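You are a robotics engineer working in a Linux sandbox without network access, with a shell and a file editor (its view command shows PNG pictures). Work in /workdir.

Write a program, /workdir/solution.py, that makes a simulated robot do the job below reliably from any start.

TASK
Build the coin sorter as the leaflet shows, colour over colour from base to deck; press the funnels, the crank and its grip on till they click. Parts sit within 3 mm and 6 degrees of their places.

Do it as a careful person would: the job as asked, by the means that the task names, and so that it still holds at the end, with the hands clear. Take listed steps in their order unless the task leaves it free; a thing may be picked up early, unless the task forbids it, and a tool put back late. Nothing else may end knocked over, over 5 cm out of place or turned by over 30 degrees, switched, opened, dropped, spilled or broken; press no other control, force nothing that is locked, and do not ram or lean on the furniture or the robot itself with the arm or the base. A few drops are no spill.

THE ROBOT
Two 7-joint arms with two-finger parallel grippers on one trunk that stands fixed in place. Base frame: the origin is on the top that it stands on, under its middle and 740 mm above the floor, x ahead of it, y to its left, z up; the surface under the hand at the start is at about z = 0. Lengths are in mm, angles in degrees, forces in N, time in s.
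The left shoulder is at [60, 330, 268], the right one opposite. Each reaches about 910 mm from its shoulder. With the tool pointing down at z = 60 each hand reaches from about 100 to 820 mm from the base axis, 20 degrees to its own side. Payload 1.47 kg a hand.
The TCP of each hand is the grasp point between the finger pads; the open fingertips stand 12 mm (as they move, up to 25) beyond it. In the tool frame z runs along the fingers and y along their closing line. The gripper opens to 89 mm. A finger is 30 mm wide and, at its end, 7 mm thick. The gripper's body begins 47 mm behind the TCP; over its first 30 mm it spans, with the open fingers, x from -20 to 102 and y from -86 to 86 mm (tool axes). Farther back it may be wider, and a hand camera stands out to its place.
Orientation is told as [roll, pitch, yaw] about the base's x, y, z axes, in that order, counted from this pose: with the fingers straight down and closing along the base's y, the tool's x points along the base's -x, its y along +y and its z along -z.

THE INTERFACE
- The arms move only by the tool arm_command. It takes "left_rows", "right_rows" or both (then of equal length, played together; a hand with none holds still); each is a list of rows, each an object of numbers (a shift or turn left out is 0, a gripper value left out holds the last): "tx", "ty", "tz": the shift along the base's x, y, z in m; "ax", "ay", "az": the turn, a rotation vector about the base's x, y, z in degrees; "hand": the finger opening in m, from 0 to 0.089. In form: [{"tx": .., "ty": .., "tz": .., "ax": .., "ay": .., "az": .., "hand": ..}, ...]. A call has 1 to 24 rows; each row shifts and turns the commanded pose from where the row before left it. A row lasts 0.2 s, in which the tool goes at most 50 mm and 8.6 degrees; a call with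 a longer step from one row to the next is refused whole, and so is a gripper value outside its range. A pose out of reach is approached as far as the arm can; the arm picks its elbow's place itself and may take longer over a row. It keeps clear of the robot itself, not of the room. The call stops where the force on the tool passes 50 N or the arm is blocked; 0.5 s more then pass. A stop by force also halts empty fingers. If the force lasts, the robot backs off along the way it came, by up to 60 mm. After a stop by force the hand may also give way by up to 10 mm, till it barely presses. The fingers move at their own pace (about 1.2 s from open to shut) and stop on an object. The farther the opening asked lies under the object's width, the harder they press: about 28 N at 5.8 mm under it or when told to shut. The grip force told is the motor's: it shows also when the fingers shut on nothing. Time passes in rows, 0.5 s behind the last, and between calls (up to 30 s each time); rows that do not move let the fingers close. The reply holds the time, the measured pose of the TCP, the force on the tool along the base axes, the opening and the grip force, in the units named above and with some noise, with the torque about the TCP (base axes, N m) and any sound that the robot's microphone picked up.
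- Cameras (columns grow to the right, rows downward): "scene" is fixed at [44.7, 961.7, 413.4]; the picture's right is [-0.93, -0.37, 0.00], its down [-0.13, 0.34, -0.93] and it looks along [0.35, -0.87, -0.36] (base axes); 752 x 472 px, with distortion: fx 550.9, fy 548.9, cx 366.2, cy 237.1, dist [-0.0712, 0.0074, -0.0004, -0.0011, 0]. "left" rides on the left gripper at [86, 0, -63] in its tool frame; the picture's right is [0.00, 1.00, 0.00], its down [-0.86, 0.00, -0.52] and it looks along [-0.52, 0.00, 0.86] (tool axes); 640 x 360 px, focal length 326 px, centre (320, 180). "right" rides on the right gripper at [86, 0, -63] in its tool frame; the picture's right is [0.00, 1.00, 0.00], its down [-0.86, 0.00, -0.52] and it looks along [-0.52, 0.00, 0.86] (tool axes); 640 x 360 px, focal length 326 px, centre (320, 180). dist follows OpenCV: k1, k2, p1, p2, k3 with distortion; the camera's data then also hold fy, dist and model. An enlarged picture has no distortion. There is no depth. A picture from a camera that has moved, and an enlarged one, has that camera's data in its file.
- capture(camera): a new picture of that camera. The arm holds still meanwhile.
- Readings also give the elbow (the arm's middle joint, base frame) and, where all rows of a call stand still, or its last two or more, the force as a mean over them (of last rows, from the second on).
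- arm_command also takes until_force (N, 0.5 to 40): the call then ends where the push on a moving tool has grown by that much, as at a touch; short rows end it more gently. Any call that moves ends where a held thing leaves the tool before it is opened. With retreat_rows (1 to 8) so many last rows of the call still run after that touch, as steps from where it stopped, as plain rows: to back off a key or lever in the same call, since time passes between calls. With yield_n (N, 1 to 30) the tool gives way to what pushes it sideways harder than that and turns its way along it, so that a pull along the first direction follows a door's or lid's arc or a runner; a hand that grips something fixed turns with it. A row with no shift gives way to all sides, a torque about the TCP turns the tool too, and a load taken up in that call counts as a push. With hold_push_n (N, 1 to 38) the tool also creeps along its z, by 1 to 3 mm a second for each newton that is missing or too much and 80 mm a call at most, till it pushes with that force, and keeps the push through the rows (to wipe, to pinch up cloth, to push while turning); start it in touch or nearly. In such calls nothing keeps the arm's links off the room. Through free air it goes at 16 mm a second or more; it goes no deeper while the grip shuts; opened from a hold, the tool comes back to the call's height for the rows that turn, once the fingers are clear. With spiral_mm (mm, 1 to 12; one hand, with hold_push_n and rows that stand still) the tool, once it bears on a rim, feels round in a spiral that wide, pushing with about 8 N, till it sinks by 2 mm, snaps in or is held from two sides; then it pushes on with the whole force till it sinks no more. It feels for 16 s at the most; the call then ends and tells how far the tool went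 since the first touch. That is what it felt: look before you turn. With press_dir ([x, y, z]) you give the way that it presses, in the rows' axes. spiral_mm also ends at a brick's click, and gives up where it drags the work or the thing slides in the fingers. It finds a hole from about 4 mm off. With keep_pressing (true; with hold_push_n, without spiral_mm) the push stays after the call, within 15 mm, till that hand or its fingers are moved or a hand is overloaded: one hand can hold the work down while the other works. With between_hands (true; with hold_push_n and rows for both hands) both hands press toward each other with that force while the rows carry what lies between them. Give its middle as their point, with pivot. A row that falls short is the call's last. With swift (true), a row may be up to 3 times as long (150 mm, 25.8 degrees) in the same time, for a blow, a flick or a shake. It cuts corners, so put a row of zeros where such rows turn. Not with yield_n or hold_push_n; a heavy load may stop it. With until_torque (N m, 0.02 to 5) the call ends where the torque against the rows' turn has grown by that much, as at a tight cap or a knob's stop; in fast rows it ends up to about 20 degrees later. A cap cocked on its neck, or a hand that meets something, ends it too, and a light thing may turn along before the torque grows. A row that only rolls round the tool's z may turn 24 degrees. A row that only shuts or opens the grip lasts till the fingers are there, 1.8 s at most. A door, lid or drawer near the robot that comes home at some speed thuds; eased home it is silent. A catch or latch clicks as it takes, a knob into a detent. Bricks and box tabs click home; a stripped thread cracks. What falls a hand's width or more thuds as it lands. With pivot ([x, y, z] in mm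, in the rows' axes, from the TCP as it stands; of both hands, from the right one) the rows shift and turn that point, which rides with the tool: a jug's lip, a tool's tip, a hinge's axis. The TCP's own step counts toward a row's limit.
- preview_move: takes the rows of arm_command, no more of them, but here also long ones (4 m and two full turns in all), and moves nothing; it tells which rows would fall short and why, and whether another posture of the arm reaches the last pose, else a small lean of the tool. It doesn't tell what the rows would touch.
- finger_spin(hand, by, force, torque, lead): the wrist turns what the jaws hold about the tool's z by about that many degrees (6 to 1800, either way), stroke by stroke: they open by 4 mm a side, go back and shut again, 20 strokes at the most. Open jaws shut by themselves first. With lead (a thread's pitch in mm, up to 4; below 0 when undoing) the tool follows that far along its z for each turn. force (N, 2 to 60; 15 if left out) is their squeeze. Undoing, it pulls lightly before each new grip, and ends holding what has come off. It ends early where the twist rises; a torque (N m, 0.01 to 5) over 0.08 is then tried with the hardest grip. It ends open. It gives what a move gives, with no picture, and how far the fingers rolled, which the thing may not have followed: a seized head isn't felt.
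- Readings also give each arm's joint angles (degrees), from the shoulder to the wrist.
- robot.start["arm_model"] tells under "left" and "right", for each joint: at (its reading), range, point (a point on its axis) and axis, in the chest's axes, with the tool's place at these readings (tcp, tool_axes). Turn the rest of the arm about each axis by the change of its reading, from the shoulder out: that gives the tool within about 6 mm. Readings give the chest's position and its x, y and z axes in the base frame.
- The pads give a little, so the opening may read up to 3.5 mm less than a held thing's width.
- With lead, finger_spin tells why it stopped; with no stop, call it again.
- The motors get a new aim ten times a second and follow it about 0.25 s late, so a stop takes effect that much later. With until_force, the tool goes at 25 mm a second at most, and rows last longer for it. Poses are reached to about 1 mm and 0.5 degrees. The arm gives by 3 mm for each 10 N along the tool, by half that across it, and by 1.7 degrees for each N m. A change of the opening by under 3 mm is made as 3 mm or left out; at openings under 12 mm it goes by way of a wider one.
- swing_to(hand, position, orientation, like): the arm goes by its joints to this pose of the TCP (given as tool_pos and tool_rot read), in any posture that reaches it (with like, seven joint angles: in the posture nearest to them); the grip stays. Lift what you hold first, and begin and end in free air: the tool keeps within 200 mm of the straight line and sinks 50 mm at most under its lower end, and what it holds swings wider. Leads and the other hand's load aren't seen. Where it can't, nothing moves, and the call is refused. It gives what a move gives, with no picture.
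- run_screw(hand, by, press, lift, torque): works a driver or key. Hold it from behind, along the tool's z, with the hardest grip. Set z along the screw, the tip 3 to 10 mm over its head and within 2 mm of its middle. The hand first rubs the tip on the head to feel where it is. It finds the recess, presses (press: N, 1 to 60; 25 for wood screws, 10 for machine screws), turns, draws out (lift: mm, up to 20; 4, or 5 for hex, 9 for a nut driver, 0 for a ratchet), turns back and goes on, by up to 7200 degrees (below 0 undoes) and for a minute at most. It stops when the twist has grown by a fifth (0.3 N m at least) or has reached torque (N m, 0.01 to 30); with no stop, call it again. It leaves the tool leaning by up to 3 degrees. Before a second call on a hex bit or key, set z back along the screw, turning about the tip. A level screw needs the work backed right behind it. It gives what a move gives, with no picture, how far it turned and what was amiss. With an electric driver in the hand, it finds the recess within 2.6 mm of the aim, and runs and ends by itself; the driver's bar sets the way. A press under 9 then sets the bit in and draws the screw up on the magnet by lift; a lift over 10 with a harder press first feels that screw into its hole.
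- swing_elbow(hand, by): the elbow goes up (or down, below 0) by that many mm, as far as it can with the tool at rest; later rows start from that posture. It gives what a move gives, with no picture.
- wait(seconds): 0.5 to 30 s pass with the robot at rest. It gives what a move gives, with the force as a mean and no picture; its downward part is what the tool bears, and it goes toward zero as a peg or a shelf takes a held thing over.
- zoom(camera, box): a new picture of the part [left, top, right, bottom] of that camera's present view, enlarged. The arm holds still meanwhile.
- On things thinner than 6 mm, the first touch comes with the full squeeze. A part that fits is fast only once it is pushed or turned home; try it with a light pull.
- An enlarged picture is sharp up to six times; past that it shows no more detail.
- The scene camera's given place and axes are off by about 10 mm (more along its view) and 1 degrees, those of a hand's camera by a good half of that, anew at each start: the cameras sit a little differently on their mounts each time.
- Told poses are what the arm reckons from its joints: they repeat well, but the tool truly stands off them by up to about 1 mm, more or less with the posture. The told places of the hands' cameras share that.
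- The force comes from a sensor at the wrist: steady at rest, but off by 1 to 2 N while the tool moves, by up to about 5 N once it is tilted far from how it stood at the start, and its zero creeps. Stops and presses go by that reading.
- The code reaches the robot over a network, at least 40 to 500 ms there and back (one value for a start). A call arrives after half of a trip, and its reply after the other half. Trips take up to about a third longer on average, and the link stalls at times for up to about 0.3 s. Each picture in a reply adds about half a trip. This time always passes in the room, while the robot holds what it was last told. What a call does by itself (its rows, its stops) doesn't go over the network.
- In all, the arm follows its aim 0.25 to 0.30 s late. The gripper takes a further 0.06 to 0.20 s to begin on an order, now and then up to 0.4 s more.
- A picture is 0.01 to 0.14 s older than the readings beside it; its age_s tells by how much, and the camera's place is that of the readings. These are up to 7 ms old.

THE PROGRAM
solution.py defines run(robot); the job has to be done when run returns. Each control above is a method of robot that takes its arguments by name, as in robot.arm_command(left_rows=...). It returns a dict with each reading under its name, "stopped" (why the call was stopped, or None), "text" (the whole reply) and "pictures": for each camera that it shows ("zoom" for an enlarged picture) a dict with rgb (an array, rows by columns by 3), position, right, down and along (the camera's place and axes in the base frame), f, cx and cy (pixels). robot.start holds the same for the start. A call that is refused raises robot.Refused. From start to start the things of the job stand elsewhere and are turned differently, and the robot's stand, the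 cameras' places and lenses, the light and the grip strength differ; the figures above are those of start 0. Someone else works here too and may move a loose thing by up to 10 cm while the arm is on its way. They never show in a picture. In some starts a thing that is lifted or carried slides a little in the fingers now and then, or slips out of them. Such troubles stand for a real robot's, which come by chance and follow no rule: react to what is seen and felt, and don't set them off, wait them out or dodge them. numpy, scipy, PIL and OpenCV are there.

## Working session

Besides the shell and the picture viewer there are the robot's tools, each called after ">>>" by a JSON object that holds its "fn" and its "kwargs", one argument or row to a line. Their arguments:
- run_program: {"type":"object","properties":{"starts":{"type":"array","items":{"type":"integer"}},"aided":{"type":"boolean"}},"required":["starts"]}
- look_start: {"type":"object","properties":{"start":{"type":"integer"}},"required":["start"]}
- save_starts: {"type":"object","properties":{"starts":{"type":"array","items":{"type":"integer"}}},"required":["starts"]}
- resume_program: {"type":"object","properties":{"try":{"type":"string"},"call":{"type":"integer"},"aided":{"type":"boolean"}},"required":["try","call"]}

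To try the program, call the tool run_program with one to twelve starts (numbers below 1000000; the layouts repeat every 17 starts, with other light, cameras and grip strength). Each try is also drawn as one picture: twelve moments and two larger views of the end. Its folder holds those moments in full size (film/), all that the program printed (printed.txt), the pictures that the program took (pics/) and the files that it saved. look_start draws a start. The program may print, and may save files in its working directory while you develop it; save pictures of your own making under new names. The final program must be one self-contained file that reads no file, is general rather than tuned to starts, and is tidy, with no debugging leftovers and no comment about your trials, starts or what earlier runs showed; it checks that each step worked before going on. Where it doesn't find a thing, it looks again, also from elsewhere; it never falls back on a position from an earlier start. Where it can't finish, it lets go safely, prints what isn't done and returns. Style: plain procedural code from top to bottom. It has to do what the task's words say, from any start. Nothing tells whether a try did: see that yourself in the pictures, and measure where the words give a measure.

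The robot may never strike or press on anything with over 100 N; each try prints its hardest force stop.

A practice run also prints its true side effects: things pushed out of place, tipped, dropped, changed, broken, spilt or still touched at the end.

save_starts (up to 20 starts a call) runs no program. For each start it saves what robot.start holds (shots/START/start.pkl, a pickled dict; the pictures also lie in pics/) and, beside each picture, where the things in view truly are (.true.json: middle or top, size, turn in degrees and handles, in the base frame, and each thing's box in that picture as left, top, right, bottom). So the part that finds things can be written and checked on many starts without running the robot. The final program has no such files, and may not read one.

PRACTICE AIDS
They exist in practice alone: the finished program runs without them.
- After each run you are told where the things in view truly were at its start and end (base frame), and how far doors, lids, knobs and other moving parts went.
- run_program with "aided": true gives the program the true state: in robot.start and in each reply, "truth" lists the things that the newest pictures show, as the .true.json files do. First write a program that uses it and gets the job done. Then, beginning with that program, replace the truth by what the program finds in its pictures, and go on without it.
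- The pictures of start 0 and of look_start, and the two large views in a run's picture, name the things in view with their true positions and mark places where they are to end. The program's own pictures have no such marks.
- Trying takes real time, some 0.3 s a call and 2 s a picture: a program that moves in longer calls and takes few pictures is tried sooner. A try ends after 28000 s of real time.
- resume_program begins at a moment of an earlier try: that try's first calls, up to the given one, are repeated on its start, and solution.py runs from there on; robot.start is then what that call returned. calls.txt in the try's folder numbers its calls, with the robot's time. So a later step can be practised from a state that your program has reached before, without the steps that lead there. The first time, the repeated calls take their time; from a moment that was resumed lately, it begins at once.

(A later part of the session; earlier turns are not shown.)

View /tmp/v.png

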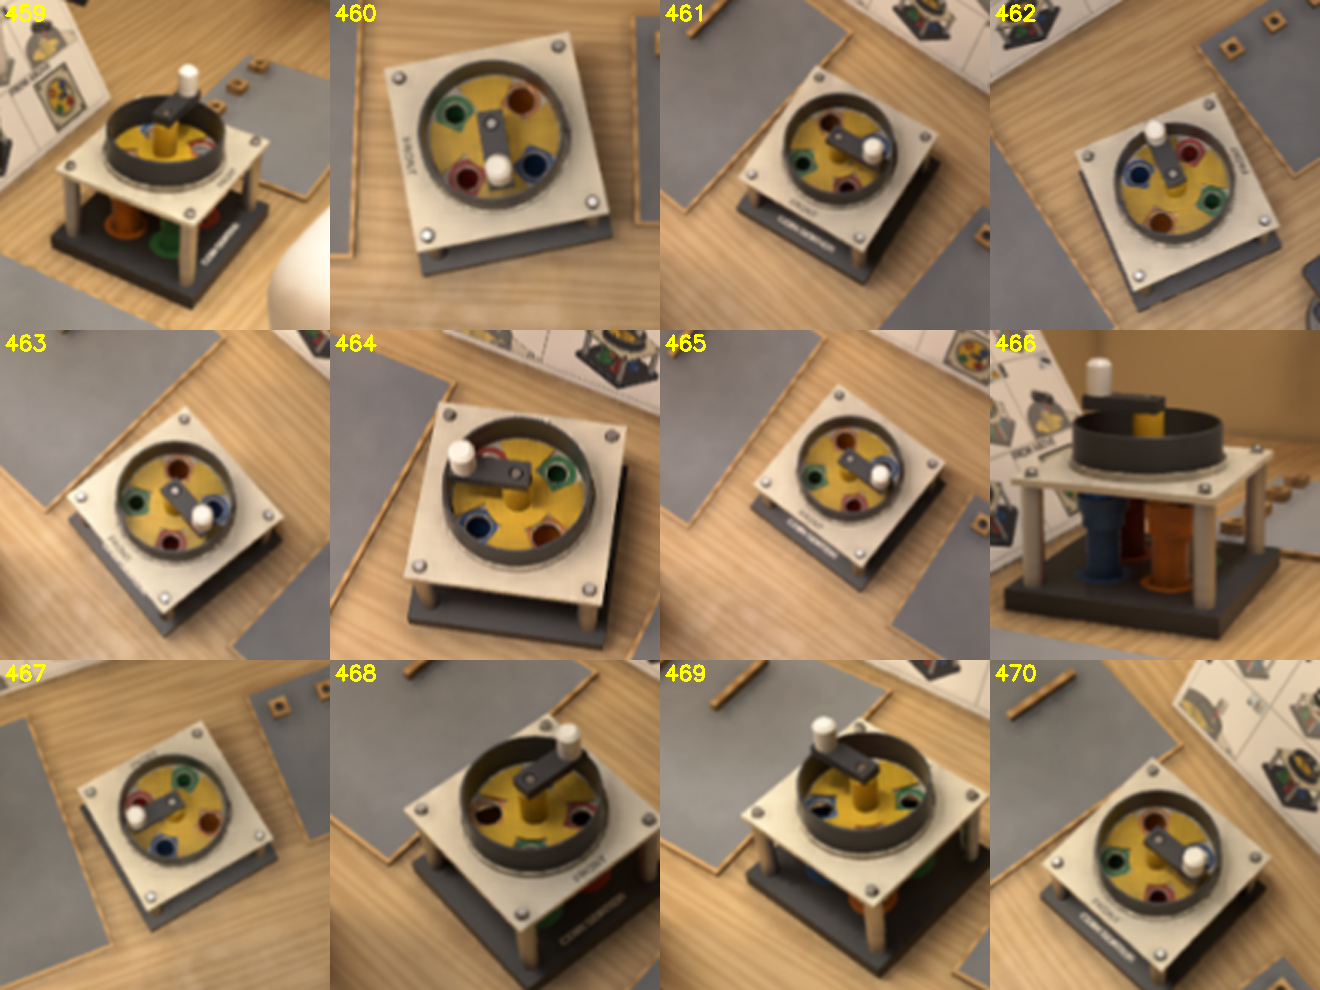

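```bash
cd /workdir/dev; cat src/a_shapes.py src/c_look.py
```

```text
"""Build the coin sorter from its kit, in the order that the leaflet shows.

Lengths are in mm, angles in degrees, forces in N. A pose is a 4 x 4 matrix.
"""
from itertools import product
from operator import attrgetter, itemgetter

import cv2
import numpy as np
from scipy.optimize import least_squares
from scipy.spatial.transform import Rotation


class Record:
    """A bundle of named values."""

    def __init__(self, **values):
        vars(self).update(values)


class Setback(Exception):
    """A step did not work out; the text says why."""


# ---------------------------------------------------------------- poses

UP = np.array([0.0, 0.0, 1.0])
LEVEL = np.eye(4)


def turn(axis, angle):
    """Poses turned about x, y or z (axis 0, 1 or 2) by one angle or by an array of them."""
    angle = np.radians(np.asarray(angle, float))
    i, j = (axis + 1) % 3, (axis + 2) % 3
    pose = np.tile(np.eye(4), angle.shape + (1, 1))
    pose[..., i, i] = pose[..., j, j] = np.cos(angle)
    pose[..., j, i] = np.sin(angle)
    pose[..., i, j] = -np.sin(angle)
    return pose


def shift(x=0.0, y=0.0, z=0.0):
    pose = np.eye(4)
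    pose[:3, 3] = x, y, z
    return pose


def varied(pose, change, pivot=(0, 0, 0)):
    """The pose shifted by change[:3] and turned by change[3:] about a point of its own."""
    centre = place(pose, np.asarray(pivot, float))
    spin = np.eye(4)
    spin[:3, :3] = Rotation.from_rotvec(change[3:], degrees=True).as_matrix()
    return shift(*(centre + change[:3])) @ spin @ shift(*-centre) @ pose


def place(pose, points):
    """Points of a pose's own frame in the outer frame; a stack of poses gives a stack of them."""
    origin = pose[..., :3, 3] if pose.ndim == 2 else pose[..., None, :3, 3]
    return points @ np.swapaxes(pose[..., :3, :3], -1, -2) + origin


def norm(vectors):
    return np.sqrt((np.asarray(vectors) ** 2).sum(-1))


def unit(vectors):
    return vectors / np.maximum(norm(vectors), 1e-9)[..., None]


def angle_between(a, b):
    return np.degrees(np.arccos(np.clip((a * b).sum(-1), -1, 1)))


def yaw_of(pose):
    return np.degrees(np.arctan2(pose[1, 0], pose[0, 0]))


def around(radius, angles):
    angles = np.radians(np.asarray(angles, float))
    return np.stack([radius * np.cos(angles), radius * np.sin(angles)], -1)


inverse = np.linalg.inv
first, cost_of = itemgetter(0), attrgetter('cost')
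FINGERS_DOWN = turn(1, 180)


# ---------------------------------------------------------------- solids and the kit

def lathe(profile, at=(0, 0)):
    """A solid made by turning a closed (radius, height) outline about an upright axis."""
    profile = np.array(profile, float)
    low = np.r_[np.subtract(at, profile[:, 0].max()), profile[:, 1].min()]
    high = np.r_[np.add(at, profile[:, 0].max()), profile[:, 1].max()]
    return Record(outline=profile, axis=np.array(at, float), low=low, high=high)


def slab(outline, bottom, top):
    """A solid made by raising a closed (x, y) outline."""
    outline = np.array(outline, float)
    return Record(outline=outline, axis=None, low=np.r_[outline.min(0), bottom], high=np.r_[outline.max(0), top])


def block(x0, x1, y0, y1, bottom, top):
    return slab([(x0, y0), (x1, y0), (x1, y1), (x0, y1)], bottom, top)


def thing(name, solids, pose=None, **more):
    low = np.min([s.low for s in solids], 0)
    high = np.max([s.high for s in solids], 0)
    return Record(name=name, solids=solids, pose=pose, low=low, high=high, middle=(low + high) / 2,
                  missing=pose is None, **more)


def outline_distance(outline, points, closed_on_axis):
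    """Signed distance of plane points from a closed outline."""
    x, y = points[:, 0], points[:, 1]
    nearest = np.full(len(points), np.inf)
    inside = np.zeros(len(points), bool)
    for (ax, ay), (bx, by) in zip(outline, np.roll(outline, -1, 0)):
        if closed_on_axis and ax == bx == 0:
            continue
        dx, dy = bx - ax, by - ay
        t = np.clip(((x - ax) * dx + (y - ay) * dy) / (dx * dx + dy * dy), 0, 1)
        nearest = np.minimum(nearest, (x - ax - t * dx) ** 2 + (y - ay - t * dy) ** 2)
        if dy:
            inside ^= ((ay > y) != (by > y)) & (x < ax + (y - ay) * dx / dy)
    return np.sqrt(nearest) * np.where(inside, -1, 1)


def distance(things, points, limit):
    """Signed distance of points from the nearest of the things, told up to the limit (one for each point)."""
    flat = points.reshape(-1, 3)
    best = np.broadcast_to(limit, points.shape[:-1]).astype(float).ravel()
    if not len(flat):
        return best.reshape(points.shape[:-1])
    low, high = flat.min(0) - best.max(), flat.max(0) + best.max()
    for item in things:
        centre = place(item.pose, item.middle)
        half = np.abs(item.pose[:3, :3]) @ (item.high - item.middle)
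        if (centre + half < low).any() or (centre - half > high).any():
            continue
        own = (flat - item.pose[:3, 3]) @ item.pose[:3, :3]
        for solid in item.solids:
            gap = np.maximum(solid.low - own, own - solid.high)
            near = np.flatnonzero(np.maximum(np.maximum(gap[:, 0], gap[:, 1]), gap[:, 2]) < best)
            if not len(near):
                continue
            if solid.axis is None:
                side, cap = outline_distance(solid.outline, own[near, :2], False), gap[near, 2]
                found = np.hypot(np.maximum(side, 0), np.maximum(cap, 0)) + np.minimum(np.maximum(side, cap), 0)
            else:
                found = outline_distance(solid.outline, np.c_[norm(own[near, :2] - solid.axis), own[near, 2]], True)
            best[near] = np.minimum(best[near], found)
    return best.reshape(points.shape[:-1])


def surface(solids, spacing):
    """Points spread over the faces of the solids."""
    points = []
    for solid in solids:
        for a, b in zip(solid.outline, np.roll(solid.outline, -1, 0)):
            for u, v in np.linspace(a, b, int(norm(b - a) / spacing) + 1, endpoint=False):
                if solid.axis is None:
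                    points += [(u, v, solid.low[2]), (u, v, solid.high[2])]
                else:
                    count = 4 * int(np.pi * u / spacing / 2 + 1) if u else 1
                    points += [(*xy, v) for xy in solid.axis + around(u, np.arange(count) * 360 / count)]
    return np.array(points)


# The sorter's frame: x to its right and y to its back, as the leaflet's view from above has them.
SOCKETS = {'green': (-30, -30), 'red': (30, -30), 'blue': (30, 30), 'orange': (-30, 30)}
TUBE_RADIUS = {'green': 12.45, 'red': 13.03, 'blue': 14.1, 'orange': 15.63}
CORNERS = [(-73, -73), (73, -73), (73, 73), (-73, 73)]
TRAY_TOP = 8.0
CRANK_ARM = 44.0


def part(kind, colour, solids, rests, marks=(), paint=None, period=0, two_ended=False, leans=()):
    """A part of the kit, with its origin under its axis.

    rests are the turns with which it may lie about, the likeliest first, and leans are the further tilts with
    which it may lodge on something; marks are circles (x, y, z, radius) that show on it; paint holds points of it
    by their colour; period is the turn about its axis after which it looks the same (0 where it is round).
    """
    name = f'{colour} {kind}' if kind in ('tube', 'funnel') else kind
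    skin = surface(solids, 9.0)
    paint = paint or {colour: skin[np.random.default_rng(0).permutation(len(skin))[:24]]}
    return thing(name, solids, kind=kind, colour=colour, rests=rests, marks=marks, paint=paint, period=period,
                 two_ended=two_ended, leans=turn(0, leans), skin=skin, ruled_out=[], vain_searches=0, origin=None)


def end_over_end(item):
    """The turn that swaps a part's ends; the grip's chamfered tip is left out of its length."""
    if item.kind == 'crank':
        return shift(CRANK_ARM) @ turn(2, 180)
    return shift(z=25 if item.kind == 'grip' else item.high[2]) @ turn(0, 180)


def same_poses(item, pose):
    """The poses in which a part, turned about its axis, is just as in this one."""
    return pose @ turn(2, np.arange(0, 360, item.period or 15))


def alike_poses(item, pose):
    """The poses in which a part, turned about its axis or end over end, is just as in this one."""
    poses = same_poses(item, pose)
    return np.concatenate([poses, poses @ end_over_end(item)]) if item.two_ended else poses


def aligned(item, pose, reference):
    """Of the poses in which a part is just as in this one, the one that is nearest to the reference."""
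    if item.two_ended and pose[:3, 2] @ reference[:3, 2] < 0:
        pose = pose @ end_over_end(item)
    relative = inverse(pose) @ reference
    spin = np.degrees(np.arctan2(relative[1, 0] - relative[0, 1], relative[0, 0] + relative[1, 1]))
    return pose @ turn(2, item.period * round(spin / item.period) if item.period else spin)


def pose_error(item, pose, goal):
    """How far a part is from a goal, in mm and in degrees."""
    relative = inverse(goal) @ aligned(item, pose, goal)
    return (norm(place(relative, item.middle) - item.middle),
            np.degrees(Rotation.from_matrix(relative[:3, :3]).magnitude()))


def posed(item, pose):
    return Record(**{**vars(item), 'pose': pose})


def middle_of(item):
    return place(item.pose, item.middle)


def underside(item, pose):
    return place(pose, item.skin)[:, 2].min()


def grounded(item, pose):
    """The pose shifted so that the part lies on the bench with its middle over the origin."""
    return shift(*-place(pose, item.middle)[:2], -underside(item, pose)) @ pose


def painted_rings(radius, height):
    return {colour: np.c_[xy + around(radius, np.arange(0, 360, 45)), np.full(8, height)]
            for colour, xy in SOCKETS.items()}


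def make_leaflet():
    return part('leaflet', 'paper', [block(-210, 210, -3, 0, 0, 297)], [shift(z=4) @ turn(0, 28)])


def make_kit():
    """All parts, in the order of the leaflet."""
    rings = [(x, y, 21, r) for c, (x, y) in SOCKETS.items() for r in (25, TUBE_RADIUS[c] + 1.5)]
    kit = [part('base', 'dark', [block(-92, 92, -92, 92, 0, 21)], [LEVEL],
                rings + [(x, y, 21, 6.3) for x, y in CORNERS], painted_rings(21, 21), period=360)]
    for colour, r in TUBE_RADIUS.items():
        profile = [(0, 0), (r - 1, 0), (r, 1), (r, 63.2), (r - 0.6, 64), (r - 3.1, 64), (r - 3.1, 3), (0, 3)]
        kit.append(part('tube', colour, [lathe(profile)], turn(0, [0, 90]), leans=(75, 105)))
    for colour, r in TUBE_RADIUS.items():
        profile = [(r + 1.2, 0), (r + 3.2, 0), (r + 3.2, 9), (22, 18), (22, 26), (19.4, 26), (r - 3.3, 9),
                   (r + 0.3, 8)]
        kit.append(part('funnel', colour, [lathe(profile)], turn(0, [0, 16, 180, 75, 90, 105]),
                        leans=(35, 55, 130, 160)))
    for _ in CORNERS:
        profile = [(0, 0), (4, 0), (5, 1), (5, 12), (9, 12), (9, 98), (5, 98), (5, 109), (4, 110), (0, 110)]
        kit.append(part('pillar', 'steel', [lathe(profile)], turn(0, [0, 90]), two_ended=True, leans=(78,)))
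    lip = lathe([(64.5, 6), (66.5, 6), (66.5, 12), (64.5, 12)])
    post = lathe([(0, 6), (6, 6), (6, 32.4), (4.4, 34), (0, 34)])
    marks = [(x, y, 6, 17) for x, y in SOCKETS.values()] + [(x, y, 5.3, 5.5) for x, y in CORNERS]
    kit.append(part('deck', 'cream', [block(-85, 85, -85, 85, 0, 6), lip, post], [LEVEL], marks,
                    painted_rings(15.5, 6), period=360))
    profile = [(59.7, 0), (62.2, 0), (63, 0.8), (63, 35.2), (62.2, 36), (59.7, 36)]
    kit.append(part('hopper ring', 'dark', [lathe(profile)], [LEVEL], two_ended=True))
    blade = [(57, -25.3), (57, -12.6), (57, 0), (57, 12.6), (57, 25.3), (29, 20), (29, 36.7), (29, 53.3), (29, 70)]
    star = [around(r, a + quarter) for quarter in (0, 90, 180, 270) for r, a in blade]
    hub = lathe([(0, 4), (13, 4), (13, 44), (5, 44), (5, 54), (4, 55), (0, 55)])
    kit.append(part('star wheel', 'yellow', [slab(star, 0, 4), hub], [LEVEL], period=90))
    pin = lathe([(0, 12), (4, 12), (4, 21), (3.2, 22), (0, 22)], at=(CRANK_ARM, 0))
    kit.append(part('crank', 'dark', [block(-11, 55, -11, 11, 0, 12), pin],
                    [*turn(0, [0, 90, -90]), *turn(1, [191, 12, -12])], [(0, 0, z, 6.4) for z in (0, 12)],
                    period=360, leans=(20, -20)))
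    profile = [(4.5, 0), (10.5, 0), (10.5, 25), (6.9, 29.2), (0, 29.2), (0, 11), (4.5, 11)]
    kit.append(part('grip', 'cream', [lathe(profile)], turn(0, [90, 0, 180]), [(0, 0, 29.2, 6.9)], leans=(72, 108)))
    return kit


def make_steps(kit):
    """The leaflet's steps: which part goes where on which other part, how deep it goes in, and whether it clicks."""
    named = {item.name: item for item in kit}
    base, deck, star, crank = (named[name] for name in ('base', 'deck', 'star wheel', 'crank'))
    pillars = [item for item in kit if item.kind == 'pillar']
    stages = [
        [(named[colour + ' tube'], base, shift(x, y, 9), 12, False) for colour, (x, y) in SOCKETS.items()],
        [(named[colour + ' funnel'], base, shift(x, y, 65), 8, True) for colour, (x, y) in SOCKETS.items()],
        [(pillar, base, shift(x, y, 9), 12, False) for pillar, (x, y) in zip(pillars, CORNERS)],
        [(deck, base, shift(z=107), 12, False)],
        [(named['hopper ring'], deck, shift(z=6), 6, False)],
        [(star, deck, shift(z=6.5), 28, False)],
        [(crank, star, shift(z=44), 11, True)],
        [(named['grip'], crank, shift(CRANK_ARM, 0, 12), 10, True)],
    ]
    return [Record(stage=number, item=item, anchor=anchor, offset=offset, depth=depth, clicks=clicks, clicked=False,
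                   tries=0) for number, stage in enumerate(stages) for item, anchor, offset, depth, clicks in stage]


def goal_of(step):
    return step.anchor.pose @ step.offset
# ---------------------------------------------------------------- taking pictures

CAMERA_TILT = 31.2
CAMERA = shift(86, 0, -63) @ turn(1, -CAMERA_TILT) @ turn(2, 90)
FOCAL, PICTURE = 326.4, np.array([640, 360])


def photograph(job, arm, item=None, margin=12):
    """A picture from the hand's camera; with a thing given, it is enlarged to just hold that with a margin."""
    pause(job)
    box = None
    if item is not None:
        corners = np.mgrid[-1:2:2, -1:2:2, -1:2:2].reshape(3, -1).T
        points = place(item.pose, item.middle + corners * (item.high - item.middle + margin))
        seen = place(inverse(tool_of(job, arm) @ CAMERA @ arm.mount), points)
        pixels = seen[:, :2] / np.maximum(seen[:, 2:], 1) * FOCAL + PICTURE / 2
        share = max((np.ptp(pixels, axis=0) / PICTURE).max(), 0.25)
        if share < 0.8:
            half = np.array([16, 9]) * int(share * 20 + 1)
            centre = np.clip((pixels.min(0) + pixels.max(0)) / 2, half, PICTURE - half).astype(int)
            box = np.r_[centre - half, centre + half].tolist()
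    if box is None:
        picture = order(job, 'capture', camera=arm.name)['pictures'][arm.name]
    else:
        picture = order(job, 'zoom', camera=arm.name, box=box)['pictures']['zoom']
    tool = tool_of(job, arm)
    return Record(arm=arm, rgb=picture['rgb'], tool=tool, focal=picture['f'],
                  centre=np.array([picture['cx'], picture['cy']]) - 0.5,
                  fingers=thing('fingers', finger_solids(opening_of(job, arm)), tool), layers={})


def camera_of(shot):
    return shot.tool @ CAMERA @ shot.arm.mount


def in_plain_sight(eye, points, things):
    """Which of the points an eye sees past the things."""
    rays = points[:, None] + unit(eye - points)[:, None] * (np.linspace(1.2, 14, 50) ** 2)[:, None]
    return distance(things, rays, 0.0).min(1) > -0.2


def sight_is_clear(job, arm, joints, target):
    """Whether the camera, in this posture, sees the target past the robot's own links."""
    other = other_arm(job, arm)
    own, radii, tool = arm_balls(arm, joints)
    others, other_radii, _ = arm_balls(other, other.rest)
    links = len(arm.balls)
    centres, radii = np.r_[own[0, :links], others[0]], np.r_[radii[:links], other_radii]
    ray = np.linspace(place(tool[0], CAMERA[:3, 3]), target, 25)[3:-2]
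    screens = [item for item in job.room if item.name in ('foot', 'stand', 'mast', 'leaflet')]
    return (norm(ray[:, None] - centres) - radii).min() > 10 and distance(screens, ray, 15).min() > 10


def go_and_face(job, arms, target, reach, lean=0.0, elsewhere=(), item=None):
    """Bring a hand's camera to look at the target from that far off, and tell which arm it is.

    The view leans from the vertical by about lean; it comes from another side than the places in elsewhere,
    and from one where little hides the thing; of a tube or the grip it shows an end.
    """
    points = target[None] + 10 * UP if item is None else place(item.pose, item.skin[::len(item.skin) // 30 + 1])
    for _ in range(5):
        options = []
        for tilt, yaw in ((tilt, yaw) for tilt in (0, 15, 30, 45) for yaw in range(0, 360, 30)):
            camera = shift(*target) @ turn(2, yaw + 90) @ turn(0, 180 - tilt) @ shift(z=-reach)
            tool = camera @ inverse(CAMERA)
            sameness = sum(max(0, 40 - angle_between(unit(eye - target), -camera[:3, 2])) for eye in elsewhere)
            shown = in_plain_sight(camera[:3, 3], points, seen_things(job, item)).mean()
            if item is not None and item.kind in ('tube', 'grip'):
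                shown *= 0.4 + abs(camera[:3, 2] @ item.pose[:3, 2])
            for arm in arms:
                balls = gripper_balls(OPEN) if arm.load is None else hand_balls(job, arm)
                gap = room_for(obstacles(job), place(tool, balls[:, :3]), balls[:, 3])
                found = best_posture(job, arm, [tool]) if gap > 20 else None
                if found and sight_is_clear(job, arm, found[1], target):
                    cost = found[0] + 2 * abs(tilt - lean) + 3 * sameness - 150 * shown + 15 * arm.resting
                    options.append((cost, arm, found[1]))
        if not options:
            reach += 50
            continue
        _, arm, joints = min(options, key=first)
        try:
            travel(job, arm, joints)
        except Setback:
            continue
        if arm.load is None and opening_of(job, arm) < OPEN - 5:
            set_fingers(job, arm, OPEN)
        return arm
    raise Setback('no camera can be brought to look there')


def look_around(job, arms, target, views, item=None, margin=25):
    """Pictures of a place, or of the thing there, each from another side; views are their distances and leans."""
    shots = []
    for reach, lean in views:
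        arm = go_and_face(job, arms, target, reach, lean, [camera_of(shot)[:3, 3] for shot in shots], item)
        arms = [arm]
        shots.append(photograph(job, arm, item, margin))
    return shots
```

```bash
cd /workdir/dev; cat src/d_fit.py src/e_find.py
```

```text
# ---------------------------------------------------------------- fitting models to pictures

def project(shot, points):
    camera = camera_of(shot)
    seen = (points - camera[:3, 3]) @ camera[:3, :3]
    return seen[..., :2] / np.maximum(seen[..., 2:], 1) * shot.focal + shot.centre


def in_picture(pixels, border=3):
    return ((pixels > border) & (pixels < PICTURE - 1 - border)).all(-1)


def creases_of(item):
    """Points along the edges of a model: place, direction, the two faces' normals, and how the edge bends."""
    spacing = max(3.0, norm(item.high - item.low) / 40)
    rows = []

    def add(*fields):
        count = max(len(field) for field in fields if np.ndim(field) == 2)
        rows.append(np.hstack([np.broadcast_to(field, (count, np.shape(field)[-1])) for field in fields]))

    def circle(centre, radius, before, after, bend):
        count = max(12, int(2 * np.pi * radius / spacing))
        out = np.c_[around(1, np.arange(count) * 360 / count), np.zeros(count)]
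        add(centre + radius * out, np.cross(UP, out), before[0] * out + before[1] * UP,
            after[0] * out + after[1] * UP, [bend])

    def line(a, b, before, after, bend):
        count = int(norm(b - a) / spacing) + 1
        add(a + (np.arange(count)[:, None] + 0.5) / count * (b - a), unit(b - a), before, after, [bend])

    for solid in item.solids:
        following = np.roll(solid.outline, -1, 0)
        normals = unit(following - solid.outline) @ [[0, -1], [1, 0]]
        for a, b, before, after in zip(solid.outline, following, np.roll(normals, 1, 0), normals):
            bend = np.degrees(np.arctan2(before[0] * after[1] - before[1] * after[0], before @ after))
            if solid.axis is None:
                bottom, top, side = solid.low[2], solid.high[2], np.r_[after, 0]
                line(np.r_[a, top], np.r_[b, top], side, UP, 90)
                line(np.r_[a, bottom], np.r_[b, bottom], side, -UP, 90)
                line(np.r_[a, bottom], np.r_[a, top], np.r_[before, 0], side, bend)
            elif a[0] > 0:
                circle(np.r_[solid.axis, a[1]], a[0], before, after, bend)
    for x, y, z, radius in item.marks:
        face = (0, np.sign(z - item.low[2] - 0.1))
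        circle(np.array([x, y, z]), radius, face, face, 90)
    return np.vstack(rows)


def contours(item, eye):
    """Points and directions of the lines that a model shows to an eye, all in the model's own frame."""
    if not hasattr(item, 'creases'):
        item.creases = creases_of(item)
    points, directions, before, after, bend = np.split(item.creases, [3, 6, 9, 12], axis=1)
    facing = np.c_[((eye - points) * before).sum(1), ((eye - points) * after).sum(1)] > 0
    shown = (facing.all(1) & (np.abs(bend[:, 0]) > 55)) | ((facing.sum(1) == 1) & (bend[:, 0] > 0))
    points, directions = [points[shown]], [directions[shown]]
    for solid in (solid for solid in item.solids if solid.axis is not None):
        towards = eye[:2] - solid.axis
        for a, b in zip(solid.outline, np.roll(solid.outline, -1, 0)):
            outward, upward = b[1] - a[1], a[0] - b[0]
            cosine = (outward * a[0] + upward * (a[1] - eye[2])) / max(outward * norm(towards), 1e-9)
            if outward > 2 and abs(cosine) < 0.95:
                for side in (-1, 1):
                    out = around(1, np.degrees(np.arctan2(towards[1], towards[0]) + side * np.arccos(cosine)))
                    ends = np.r_[solid.axis + a[0] * out, a[1]], np.r_[solid.axis + b[0] * out, b[1]]
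                    points.append(np.linspace(*ends, int(outward / 3) + 3)[1:-1])
                    directions.append(np.tile(unit(ends[1] - ends[0]), (len(points[-1]), 1)))
    return np.vstack(points), np.vstack(directions)


def unhidden(shot, points, things):
    """Which of the points the picture shows, past the things and the fingers."""
    eye = camera_of(shot)[:3, 3]
    shown = in_picture(project(shot, points)) & (points[:, 2] > -3)
    rays = np.linspace(points[shown], eye, 60)[:-4].swapaxes(0, 1)
    shown[shown] = in_plain_sight(eye, points[shown], things) & (distance([shot.fingers], rays, 3.0).min(1) > 2)
    return shown


def shown_contours(shot, item, pose, things=()):
    points, directions = contours(item, place(inverse(pose), camera_of(shot)[:3, 3]))
    shown = unhidden(shot, place(pose, points), [posed(item, pose), *things])
    return points[shown], directions[shown]


def picture_lines(shot, pose, points, directions):
    """Where contour points lie in the picture, and which way they run there."""
    pixels = project(shot, place(pose, points))
    return pixels, unit(project(shot, place(pose, points + 0.1 * directions)) - pixels)


def sample(layer, pixels):
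    spots = pixels.reshape(-1, pixels.shape[-2], 2).astype(np.float32)
    values = cv2.remap(layer, spots, None, cv2.INTER_LINEAR, borderMode=cv2.BORDER_REPLICATE)
    return values.reshape(pixels.shape[:-1] + layer.shape[2:])


def tones(shot):
    """The picture, smoothed, on a scale on which edges count alike in light and shade."""
    if 'tones' not in shot.layers:
        shot.layers['tones'] = np.log(cv2.GaussianBlur(shot.rgb.astype(np.float32), (0, 0), 0.9) + 25)
    return shot.layers['tones']


def edges_near(shot, pixels, along, width):
    """For each point of a line, the offset across it of the likeliest edge; NaN where there is none."""
    across = along @ [[0, 1], [-1, 0]]
    offsets = np.arange(-width - 1.5, width + 1.6, 0.5)
    strip = pixels[:, None] + offsets[:, None] * across[:, None]
    behind, here, ahead = (sample(tones(shot), strip + step * along[:, None]) for step in (-1.5, 0, 1.5))
    mean = (behind + here + ahead) / 3
    strength = norm(mean[:, 2:] - mean[:, :-2])
    askew = norm(ahead - behind)[:, 2:-2] / 3
    left, peak, right = strength[:, :-2], strength[:, 1:-1], strength[:, 2:]
    offsets = offsets[2:-2] + 0.25 * np.clip((left - right) / np.minimum(left + right - 2 * peak, -1e-6), -1, 1)
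    merit = np.sqrt(np.minimum(peak, 0.4)) * np.exp(-(offsets / width) ** 2)
    merit *= (peak >= left) & (peak >= right) & (peak > 0.035) & (askew < 0.5 * peak)
    best = np.arange(len(pixels)), merit.argmax(1)
    return np.where(merit[best] > 0, offsets[best], np.nan)


def share_found(pose, lines):
    """The share of the contours that lie on edges; it counts for less where those all run one way."""
    shares = []
    for shot, points, directions in lines:
        pixels, along = picture_lines(shot, pose, points, directions)
        found = np.nan_to_num(np.exp(-edges_near(shot, pixels, along, 1.5) ** 2 / 2))
        spreads = [np.linalg.det(along.T * weights @ along + 2 * weights.mean() * np.eye(2))
                   for weights in (found, np.ones(len(found)))]
        shares.append(min(found.mean(), 1.2 * np.sqrt(max(spreads[0], 0) / spreads[1])))
    return np.average(shares, weights=[len(line[1]) for line in lines])


def fit(item, pose, shots, slack, things=(), axes=np.eye(3), widths=(5, 3, 2, 1.5), mount_slack=()):
    """Shift and turn a model until its contours lie on the edges in the pictures.

    slack tells how far it may be off, in mm along the axes and in degrees about them. With mount_slack,
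    the mount of the pictures' camera is put right as well. Gives the pose and the share of the contours found.
    """
    arm, mount = shots[0].arm, shots[0].arm.mount
    spread = np.r_[slack, mount_slack]

    def state(scaled):
        change = scaled * spread
        if len(mount_slack):
            arm.mount = varied(mount, change[6:])
        return varied(pose, np.r_[axes @ change[:3], axes @ change[3:6]], item.middle)

    def misses(scaled, matches):
        moved = state(scaled)
        return [((project(shot, place(moved, points)) - edges) * across).sum(1)
                for shot, points, edges, across in matches]

    scaled, lines = np.zeros(len(spread)), []
    for round_, width in enumerate(widths):
        moved, matches = state(scaled), []
        if round_ in (0, 2):
            lines = [(shot, *shown_contours(shot, item, moved, things)) for shot in shots]
            lines = [line for line in lines if len(line[1]) > 8]
        for shot, points, directions in lines:
            pixels, along = picture_lines(shot, moved, points, directions)
            offsets, across = edges_near(shot, pixels, along, width), along @ [[0, 1], [-1, 0]]
            found = np.isfinite(offsets)
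            matches.append((shot, points[found], (pixels + offsets[:, None] * across)[found], across[found]))
        if sum(len(match[1]) for match in matches) < 8:
            return moved, 0.0
        for _ in range(3):
            miss = np.concatenate(misses(scaled, matches))
            slopes = np.array([np.concatenate(misses(scaled + step, matches)) - miss
                               for step in 1e-3 * np.eye(len(spread))]) / 1e-3
            weights = min(1, 40 * len(matches) / len(miss)) / (1 + (3 * miss / width) ** 2) / (width / 3) ** 2
            scaled -= np.linalg.solve(slopes * weights @ slopes.T + np.eye(len(spread)),
                                      slopes * weights @ miss + scaled)
    return state(scaled), share_found(state(scaled), lines)
# ---------------------------------------------------------------- finding things

BENCH = np.array([(-60.0, -450.0), (700.0, 660.0)])
# For each colour, the ramps of hue, saturation and brightness within which a pixel counts as it.
COLOURS = {
    'red': ((-30, -12, 12, 19), (0.15, 0.3, 9, 10), (0.1, 0.2, 9, 10)),
    'orange': ((12, 19, 28.5, 32), (0.25, 0.42, 9, 10), (0.15, 0.3, 9, 10)),
    'yellow': ((35.5, 39.5, 56, 70), (0.25, 0.38, 9, 10), (0.2, 0.4, 9, 10)),
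    'green': ((60, 90, 150, 165), (0.1, 0.22, 9, 10), (0.08, 0.16, 9, 10)),
    'blue': ((180, 200, 235, 255), (0.12, 0.25, 9, 10), (0.08, 0.16, 9, 10)),
    'wood': ((27, 30.5, 38, 42), (0.2, 0.3, 0.62, 0.75), (0.4, 0.6, 9, 10)),
    'cream': ((-99, -98, 998, 999), (-2, -1, 0.27, 0.38), (0.65, 1.0, 9, 10)),
    'paper': ((-99, -98, 998, 999), (-2, -1, 0.3, 0.4), (0.35, 0.55, 9, 10)),
    'dark': ((-99, -98, 998, 999), (-2, -1, 0.3, 0.55), (-2, -1, 0.6, 1.6)),
    'steel': ((-99, -98, 998, 999), (-2, -1, 0.45, 0.7), (-2, -1, 9, 10)),
}


def balance_white(arm, shots):
    """Set a camera's colour gains by the bench's wood, which fills most of the pictures."""
    spots = np.mgrid[100:550:10, -400:600:10, 0:1].reshape(3, -1).T
    pixels = np.vstack([sample(shot.rgb, project(shot, spots[unhidden(shot, spots, [])])) for shot in shots]) + 1.0
    tint = np.log(pixels / pixels[:, 1:2])
    warmth = tint[:, 0] - tint[:, 2]
    arm.gains = np.exp([0.19, 0, -0.33] - np.median(tint[warmth > np.median(warmth)], 0))


def colour_layer(shot, colour):
    """How well each pixel fits a colour, from 0 to 1."""
    if 'hsv' not in shot.layers:
        balanced = cv2.GaussianBlur(shot.rgb, (0, 0), 1) * shot.arm.gains
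        hsv = cv2.cvtColor(balanced.astype(np.float32), cv2.COLOR_RGB2HSV)
        shot.layers['hsv'] = (hsv[..., 0] + 60) % 360 - 60, hsv[..., 1], hsv[..., 2] / 140
    if colour not in shot.layers:
        fits = [np.interp(values, ramp, (0, 1, 1, 0)) for values, ramp in zip(shot.layers['hsv'], COLOURS[colour])]
        shot.layers[colour] = np.prod(fits, 0).astype(np.float32)
    return shot.layers[colour]


def edge_layers(shot, reach):
    """For each of eight directions, how clear (0 to 255) an edge runs that way within reach of each pixel."""
    if 'edges' not in shot.layers:
        dx, dy = (cv2.Sobel(tones(shot), cv2.CV_32F, *axis, scale=1 / 8) for axis in ((1, 0), (0, 1)))
        slopes = np.array([norm(dx * s - dy * c) for c, s in around(1, np.arange(8) * 22.5).tolist()])
        clear = np.clip((slopes - 1.5 * np.roll(slopes, 4, 0) - 0.02) / 0.09, 0, 1)
        shot.layers['edges'] = (clear * 255).astype(np.uint8)
    kernel = cv2.getStructuringElement(cv2.MORPH_ELLIPSE if reach < 8 else cv2.MORPH_RECT, (2 * reach + 1,) * 2)
    return np.array([cv2.dilate(layer, kernel).ravel() for layer in shot.layers['edges']])


def open_view(shot, things):
    """1 at the pixels that neither the fingers nor the things cover."""
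    mask = np.zeros(PICTURE[::-1], np.uint8)
    mask[2:-2, 2:-2] = 1
    for item in [shot.fingers, *things]:
        for solid in item.solids:
            corners = place(item.pose, surface([solid], 25.0))
            corners = corners[place(inverse(camera_of(shot)), corners)[:, 2] > 30]
            if len(corners) > 2:
                cv2.fillConvexPoly(mask, cv2.convexHull(project(shot, corners).astype(np.int32)), 0)
    return mask


def pixel_numbers(shot, points, shifts):
    """The number of the pixel under each point, for each shift of them all; those outside fall on the border."""
    camera = camera_of(shot)
    seen = ((points - camera[:3, 3]) @ camera[:3, :3]).T.astype(np.float32)
    seen = seen[:, None] + (shifts @ camera[:3, :3]).T.astype(np.float32)[..., None]
    scale = np.float32(shot.focal) / np.maximum(seen[2], 1)
    column, row = (np.clip(seen[k] * scale + np.float32(shot.centre[k] + 0.5), 0, PICTURE[k] - 1) for k in (0, 1))
    return row.astype(np.int32) * PICTURE[0] + column.astype(np.int32)


def pixel_size(shot, pose):
    """About how many mm a pixel covers at the height of a pose."""
    return (camera_of(shot)[2, 3] - pose[2, 3]) / shot.focal


def resting_poses(item, rests):
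    """The poses in which a thing may lie on the bench, with its middle over the origin."""
    poses = []
    for rest in rests:
        period = item.period if abs(rest[2, 2]) > 0.999 else 180 if item.two_ended else 360
        yaws = np.arange(0, period or 1, 10 if item.period else 5 if item.kind == 'pillar' else 15)
        poses += [grounded(item, pose) for pose in turn(2, yaws) @ rest]
    return poses


def search_view(item, pose, shot, things, grain):
    """What a search for the thing needs of a picture: its open pixels, its edges, and the pixels worth trying."""
    pixel = pixel_size(shot, pose)
    mask = open_view(shot, things)
    colour, points = next(iter(item.paint.items()))
    span = int(norm(item.middle - points).mean() / pixel) + 1
    coloured = cv2.blur(colour_layer(shot, colour) * mask, (2 * span + 1,) * 2) > 0.02
    crossed = edge_layers(shot, span)
    likely = (coloured & (mask > 0)).ravel() & (np.minimum(crossed[:4], crossed[4:]).max(0) > 128)
    edges = sum(edge_layers(shot, max(1, round(reach * grain / pixel))) // 2 for reach in (0.8, 1.6))
    return Record(shot=shot, mask=mask.ravel(), likely=likely, edges=edges)


def guesses(item, shots, things, area, rests, heights):
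    """Poses within an area in which the thing's contours and colours roughly fit the pictures, the best first."""
    level = shift(z=min(heights))
    grain = max(norm(item.high - item.low) / 64, min(pixel_size(shot, level) for shot in shots))
    steps = np.arange(-23, 24, 2) * grain
    grid = np.stack(np.meshgrid(steps, steps, heights), -1).reshape(-1, 3)
    floors = ('base', 'deck', 'hopper ring', 'star wheel') if max(heights) > 15 else ()
    screens = [other for other in things if other.name not in floors]
    views = [search_view(item, level, shot, screens, grain) for shot in shots]
    poses, found = resting_poses(item, [*item.rests, *item.leans] if rests is None else rests), []
    centre = np.array([[0, 0, min(place(poses[0], item.middle)[2], 60)]])
    for x, y in np.mgrid[tuple(slice(low + 24 * grain, high + 24 * grain, 48 * grain)
                               for low, high in area.T)].reshape(2, -1).T:
        shifts = grid + (x, y, 0)
        shifts = shifts[(shifts[:, :2] < area[1]).all(1) & (distance(things, shifts + 6 * UP, 5.0) > 0)]
        pixels = [pixel_numbers(view.shot, centre, shifts)[:, 0] for view in views]
        seeing = [view for view, numbers in zip(views, pixels) if view.mask[numbers].any()]
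        shifts = shifts[np.any([view.likely[numbers] for view, numbers in zip(views, pixels)], 0)]
        for pose in poses if len(shifts) else ():
            found += best_shifts(item, pose, seeing, shifts)
    return sorted((guess for guess in found if guess[0] > 0.1), key=first, reverse=True)


def best_shifts(item, pose, views, shifts):
    """The score and the shifted pose for the best of the shifts at each height."""
    painted, counted = np.zeros((2, len(item.paint), len(shifts)))
    for view in views:
        for k, (colour, points) in enumerate(item.paint.items()):
            pixels = pixel_numbers(view.shot, place(pose, points), shifts)
            painted[k] += (colour_layer(view.shot, colour).ravel()[pixels] * view.mask[pixels]).sum(1)
            counted[k] += view.mask[pixels].sum(1)
    painted = (painted / (counted + 2)).mean(0)
    likely = painted > max(0.25, 0.6 * painted.max())
    if not likely.any():
        return []
    shifts, lined, counted = shifts[likely], 0, 0
    there = shift(*shifts.mean(0)) @ pose
    for view in views:
        eye = place(inverse(there), camera_of(view.shot)[:3, 3])
        points, directions = contours(item, eye)
        chosen = np.arange(0, len(points), len(points) // 70 + 1)
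        chosen = chosen[in_plain_sight(eye, points[chosen], [posed(item, np.eye(4))])]
        points, directions = points[chosen], directions[chosen]
        along = picture_lines(view.shot, there, points, directions)[1]
        way = np.round(np.arctan2(along[:, 1], along[:, 0]) * 8 / np.pi).astype(int) % 8
        pixels = pixel_numbers(view.shot, place(pose, points), shifts)
        lined += (view.edges[way, pixels] * view.mask[pixels]).mean(1) / 255
        counted += view.mask[pixels].mean(1)
    scores = lined / (counted + 0.4) * np.sqrt(painted[likely])
    best = [np.argmax(scores * (shifts[:, 2] == height)) for height in np.unique(shifts[:, 2])]
    return [(scores[k], shift(*shifts[k]) @ pose) for k in best]


def paint_match(item, pose, shots, things=()):
    """How well the colours in the pictures fit the thing in this pose, from 0 to 1."""
    matches = []
    for colour, points in item.paint.items():
        points = place(pose, points)
        values = [sample(colour_layer(shot, colour), project(shot, points))[unhidden(shot, points, things)]
                  for shot in shots]
        matches.append(np.concatenate(values))
    return np.mean([values.mean() for values in matches if len(values)] or [0])


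def shown_part(item, pose, shots, things):
    """The largest part of the thing that one of the pictures shows, from 0 to 1."""
    return max(unhidden(shot, place(pose, item.skin[::len(item.skin) // 60 + 1]), things).mean() for shot in shots)


def end_evidence(item, pose, shots, things):
    """How many more points are found than missed of the circles that tell the ends of a tube or the grip apart."""
    ends = [(64, item.high[0] - 3.1, 1)] if item.kind == 'tube' else [(0, 4.5, -1), (29.2, 6.9, 1)]
    out, total = np.c_[around(1, range(0, 360, 15)), np.zeros(24)], 0
    for shot in shots:
        sight = place(inverse(pose), camera_of(shot)[:3, 3])
        for height, radius, facing in ends:
            if facing * unit(sight - height * UP)[2] > 0.2:
                points = radius * out + height * UP
                offsets = edges_near(shot, *picture_lines(shot, pose, points, np.cross(UP, out)),
                                     np.clip(0.7 * shot.focal / norm(sight), 1, 4))
                total += np.where(np.isfinite(offsets), 1, -1)[unhidden(shot, place(pose, points), things)].sum()
    return total


def other_way_round(item, pose, shots, things=()):
    """The fit of a tube, the grip or the crank turned over, if the pictures speak for that; else None."""
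    def weight(pose, share):
        points = np.mean([len(shown_contours(shot, item, pose, things)[0]) for shot in shots])
        return (share - 0.4) * points + 3 * pose[2, 2]

    slack, swapped = [3, 3, 2, 0.05, 0.05, 3], pose @ end_over_end(item)
    if item.kind in ('tube', 'grip'):
        other = fit(item, swapped, shots, slack, things)
        better = end_evidence(item, other[0], shots, things) > end_evidence(item, pose, shots, things) + 10
    elif item.kind == 'crank':
        rolled = [end @ shift(z=12) @ turn(0, 180) for end in (pose, swapped)]
        others = [swapped] + [other for other in rolled if underside(item, other) > underside(item, pose) - 4]
        other = max((fit(item, other, shots, slack, things) for other in others), key=lambda found: weight(*found))
        better = weight(*other) > max(weight(*fit(item, pose, shots, slack, things)), 0) + 4
    else:
        return None
    return other if better else None


def settle(item, pose, shots, things, doubt, trust=0.25):
    """Fit a thing that lies about, at most about doubt off the pose. Gives (quality, pose).

    It keeps its lean unless it fits clearly better with another. Where its colours do not match, the quality
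    falls to the part trust of it.
    """
    pixels = doubt / min(pixel_size(shot, pose) for shot in shots)
    if pixels > 4:
        pose = fit(item, pose, shots, [2 * doubt, 2 * doubt, 3, 0.05, 0.05, 8], things,
                   widths=np.linspace(min(1.5 * pixels, 20), 6, 3))[0]
    pose, share = fit(item, pose, shots, [6, 6, 4, 0.05, 0.05, 10], things)
    if share > 0.3:
        pose, share = other_way_round(item, pose, shots, things) or (pose, share)
    tilted, tilted_share = fit(item, pose, shots, [4, 4, 4, 10, 10, 5], things)
    if tilted_share > share + 0.08 and angle_between(tilted[:3, 2], pose[:3, 2]) < 9.5:
        pose, share = other_way_round(item, tilted, shots, things) or (tilted, tilted_share)
    askew = 4 < angle_between(pose[:3, 2], UP) % 90 < 86
    coloured = np.interp(paint_match(item, pose, shots, things), (0, 0.6), (trust, 1))
    return share * coloured * (1 - 0.1 * askew), pose


def settle_lying_pillar(item, quality, pose, shots, things):
    """Fit a lying pillar again from nearby, since its gleam and its shadow run along it as its edges do.

    A fit whose edges go on beyond its ends has caught some longer thing, and counts for less.
    """
    for change in np.random.default_rng(0).normal(0, [3, 3, 3, 0, 0, 3], (20, 6)):
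        if 0.25 < quality < 0.7:
            again = settle(item, varied(pose, change, item.middle), shots, things, 2)
            quality, pose = max((quality, pose), again, key=first)
    beyond = max(fit(item, pose @ shift(z=end), shots, [0.01] * 6, things, widths=[1.5])[1] for end in (-90, 90))
    return quality * np.interp(beyond, (0.1, 0.5), (0.9, 0.45)), pose


def best_fit(item, shots, things, guessed, in_view=0.7):
    """The quality and the pose of the best fit from some guesses, among those that lie free of the other things.

    A fit counts less where the pictures show less of the thing than the part in_view.
    """
    results, tried = [(0.0, None)], []
    grain = norm(item.high - item.low) / 64
    for score, pose in guessed:
        middle = place(pose, item.middle)
        alike = [other for other in tried if norm(place(other, item.middle) - middle) < 20 * grain]
        alike = [other for other in alike if norm(other[2] - pose[2]) < 0.01]
        if len(alike) > 1 or any(np.abs(other - pose)[:3, :3].max() < 0.4 for other in alike):
            continue
        if len(tried) == 16 or score < 0.6 * max(results, key=first)[0]:
            break
        tried.append(pose)
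        quality, pose = settle(item, pose, shots, things, 2 * grain)
        if item.kind == 'pillar' and abs(pose[2, 2]) < 0.5:
            quality, pose = settle_lying_pillar(item, quality, pose, shots, things)
        skin = place(pose, item.skin)
        if (distance(things, np.r_[skin, skin + 6 * UP], 0.0).min() > -2.5
                and all(norm(place(pose, item.middle) - spot) > 15 for spot in item.ruled_out)):
            results.append((quality * min(1, shown_part(item, pose, shots, things) / in_view), pose))
    return max(results, key=first)


def find(item, shots, things, area=BENCH, rests=None, heights=(0, TRAY_TOP), in_view=0.7):
    """The quality and the pose of a thing's best fit within an area."""
    return best_fit(item, shots, things, guesses(item, shots, things, area, rests, heights), in_view)


def find_leaflet(shots):
    """The leaflet, which leans back at the far side of the bench; it is known by paper ending along its edges."""
    def border(gap):
        return np.array([(x, 0, -gap) for x in range(-200, 201, 25)]
                        + [(side * (210 + gap), 0, z) for side in (-1, 1) for z in range(10, 131, 12)], float)

    leaflet, guessed = make_leaflet(), []
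    shifts = np.mgrid[440:660:5, -250:450:5, 0:1].reshape(3, -1).T
    views = [(shot, open_view(shot, []).ravel(), colour_layer(shot, 'paper').ravel()) for shot in shots]
    for pose in turn(2, range(75, 106, 2)) @ leaflet.rests[0]:
        scores = 0
        for shot, mask, paper in views:
            inner, outer = (pixel_numbers(shot, place(pose, border(gap)), shifts) for gap in (-6, 8))
            scores += ((paper[inner] - paper[outer]) * mask[inner] * mask[outer]).sum(1)
        guessed.append((scores.max(), shift(*shifts[scores.argmax()]) @ pose))
    leaflet.pose, share = fit(leaflet, max(guessed, key=first)[1], shots, [5, 5, 1, 0.3, 0.3, 2], widths=(6, 4, 3, 2))
    leaflet.missing = share < 0.3
    return leaflet
```

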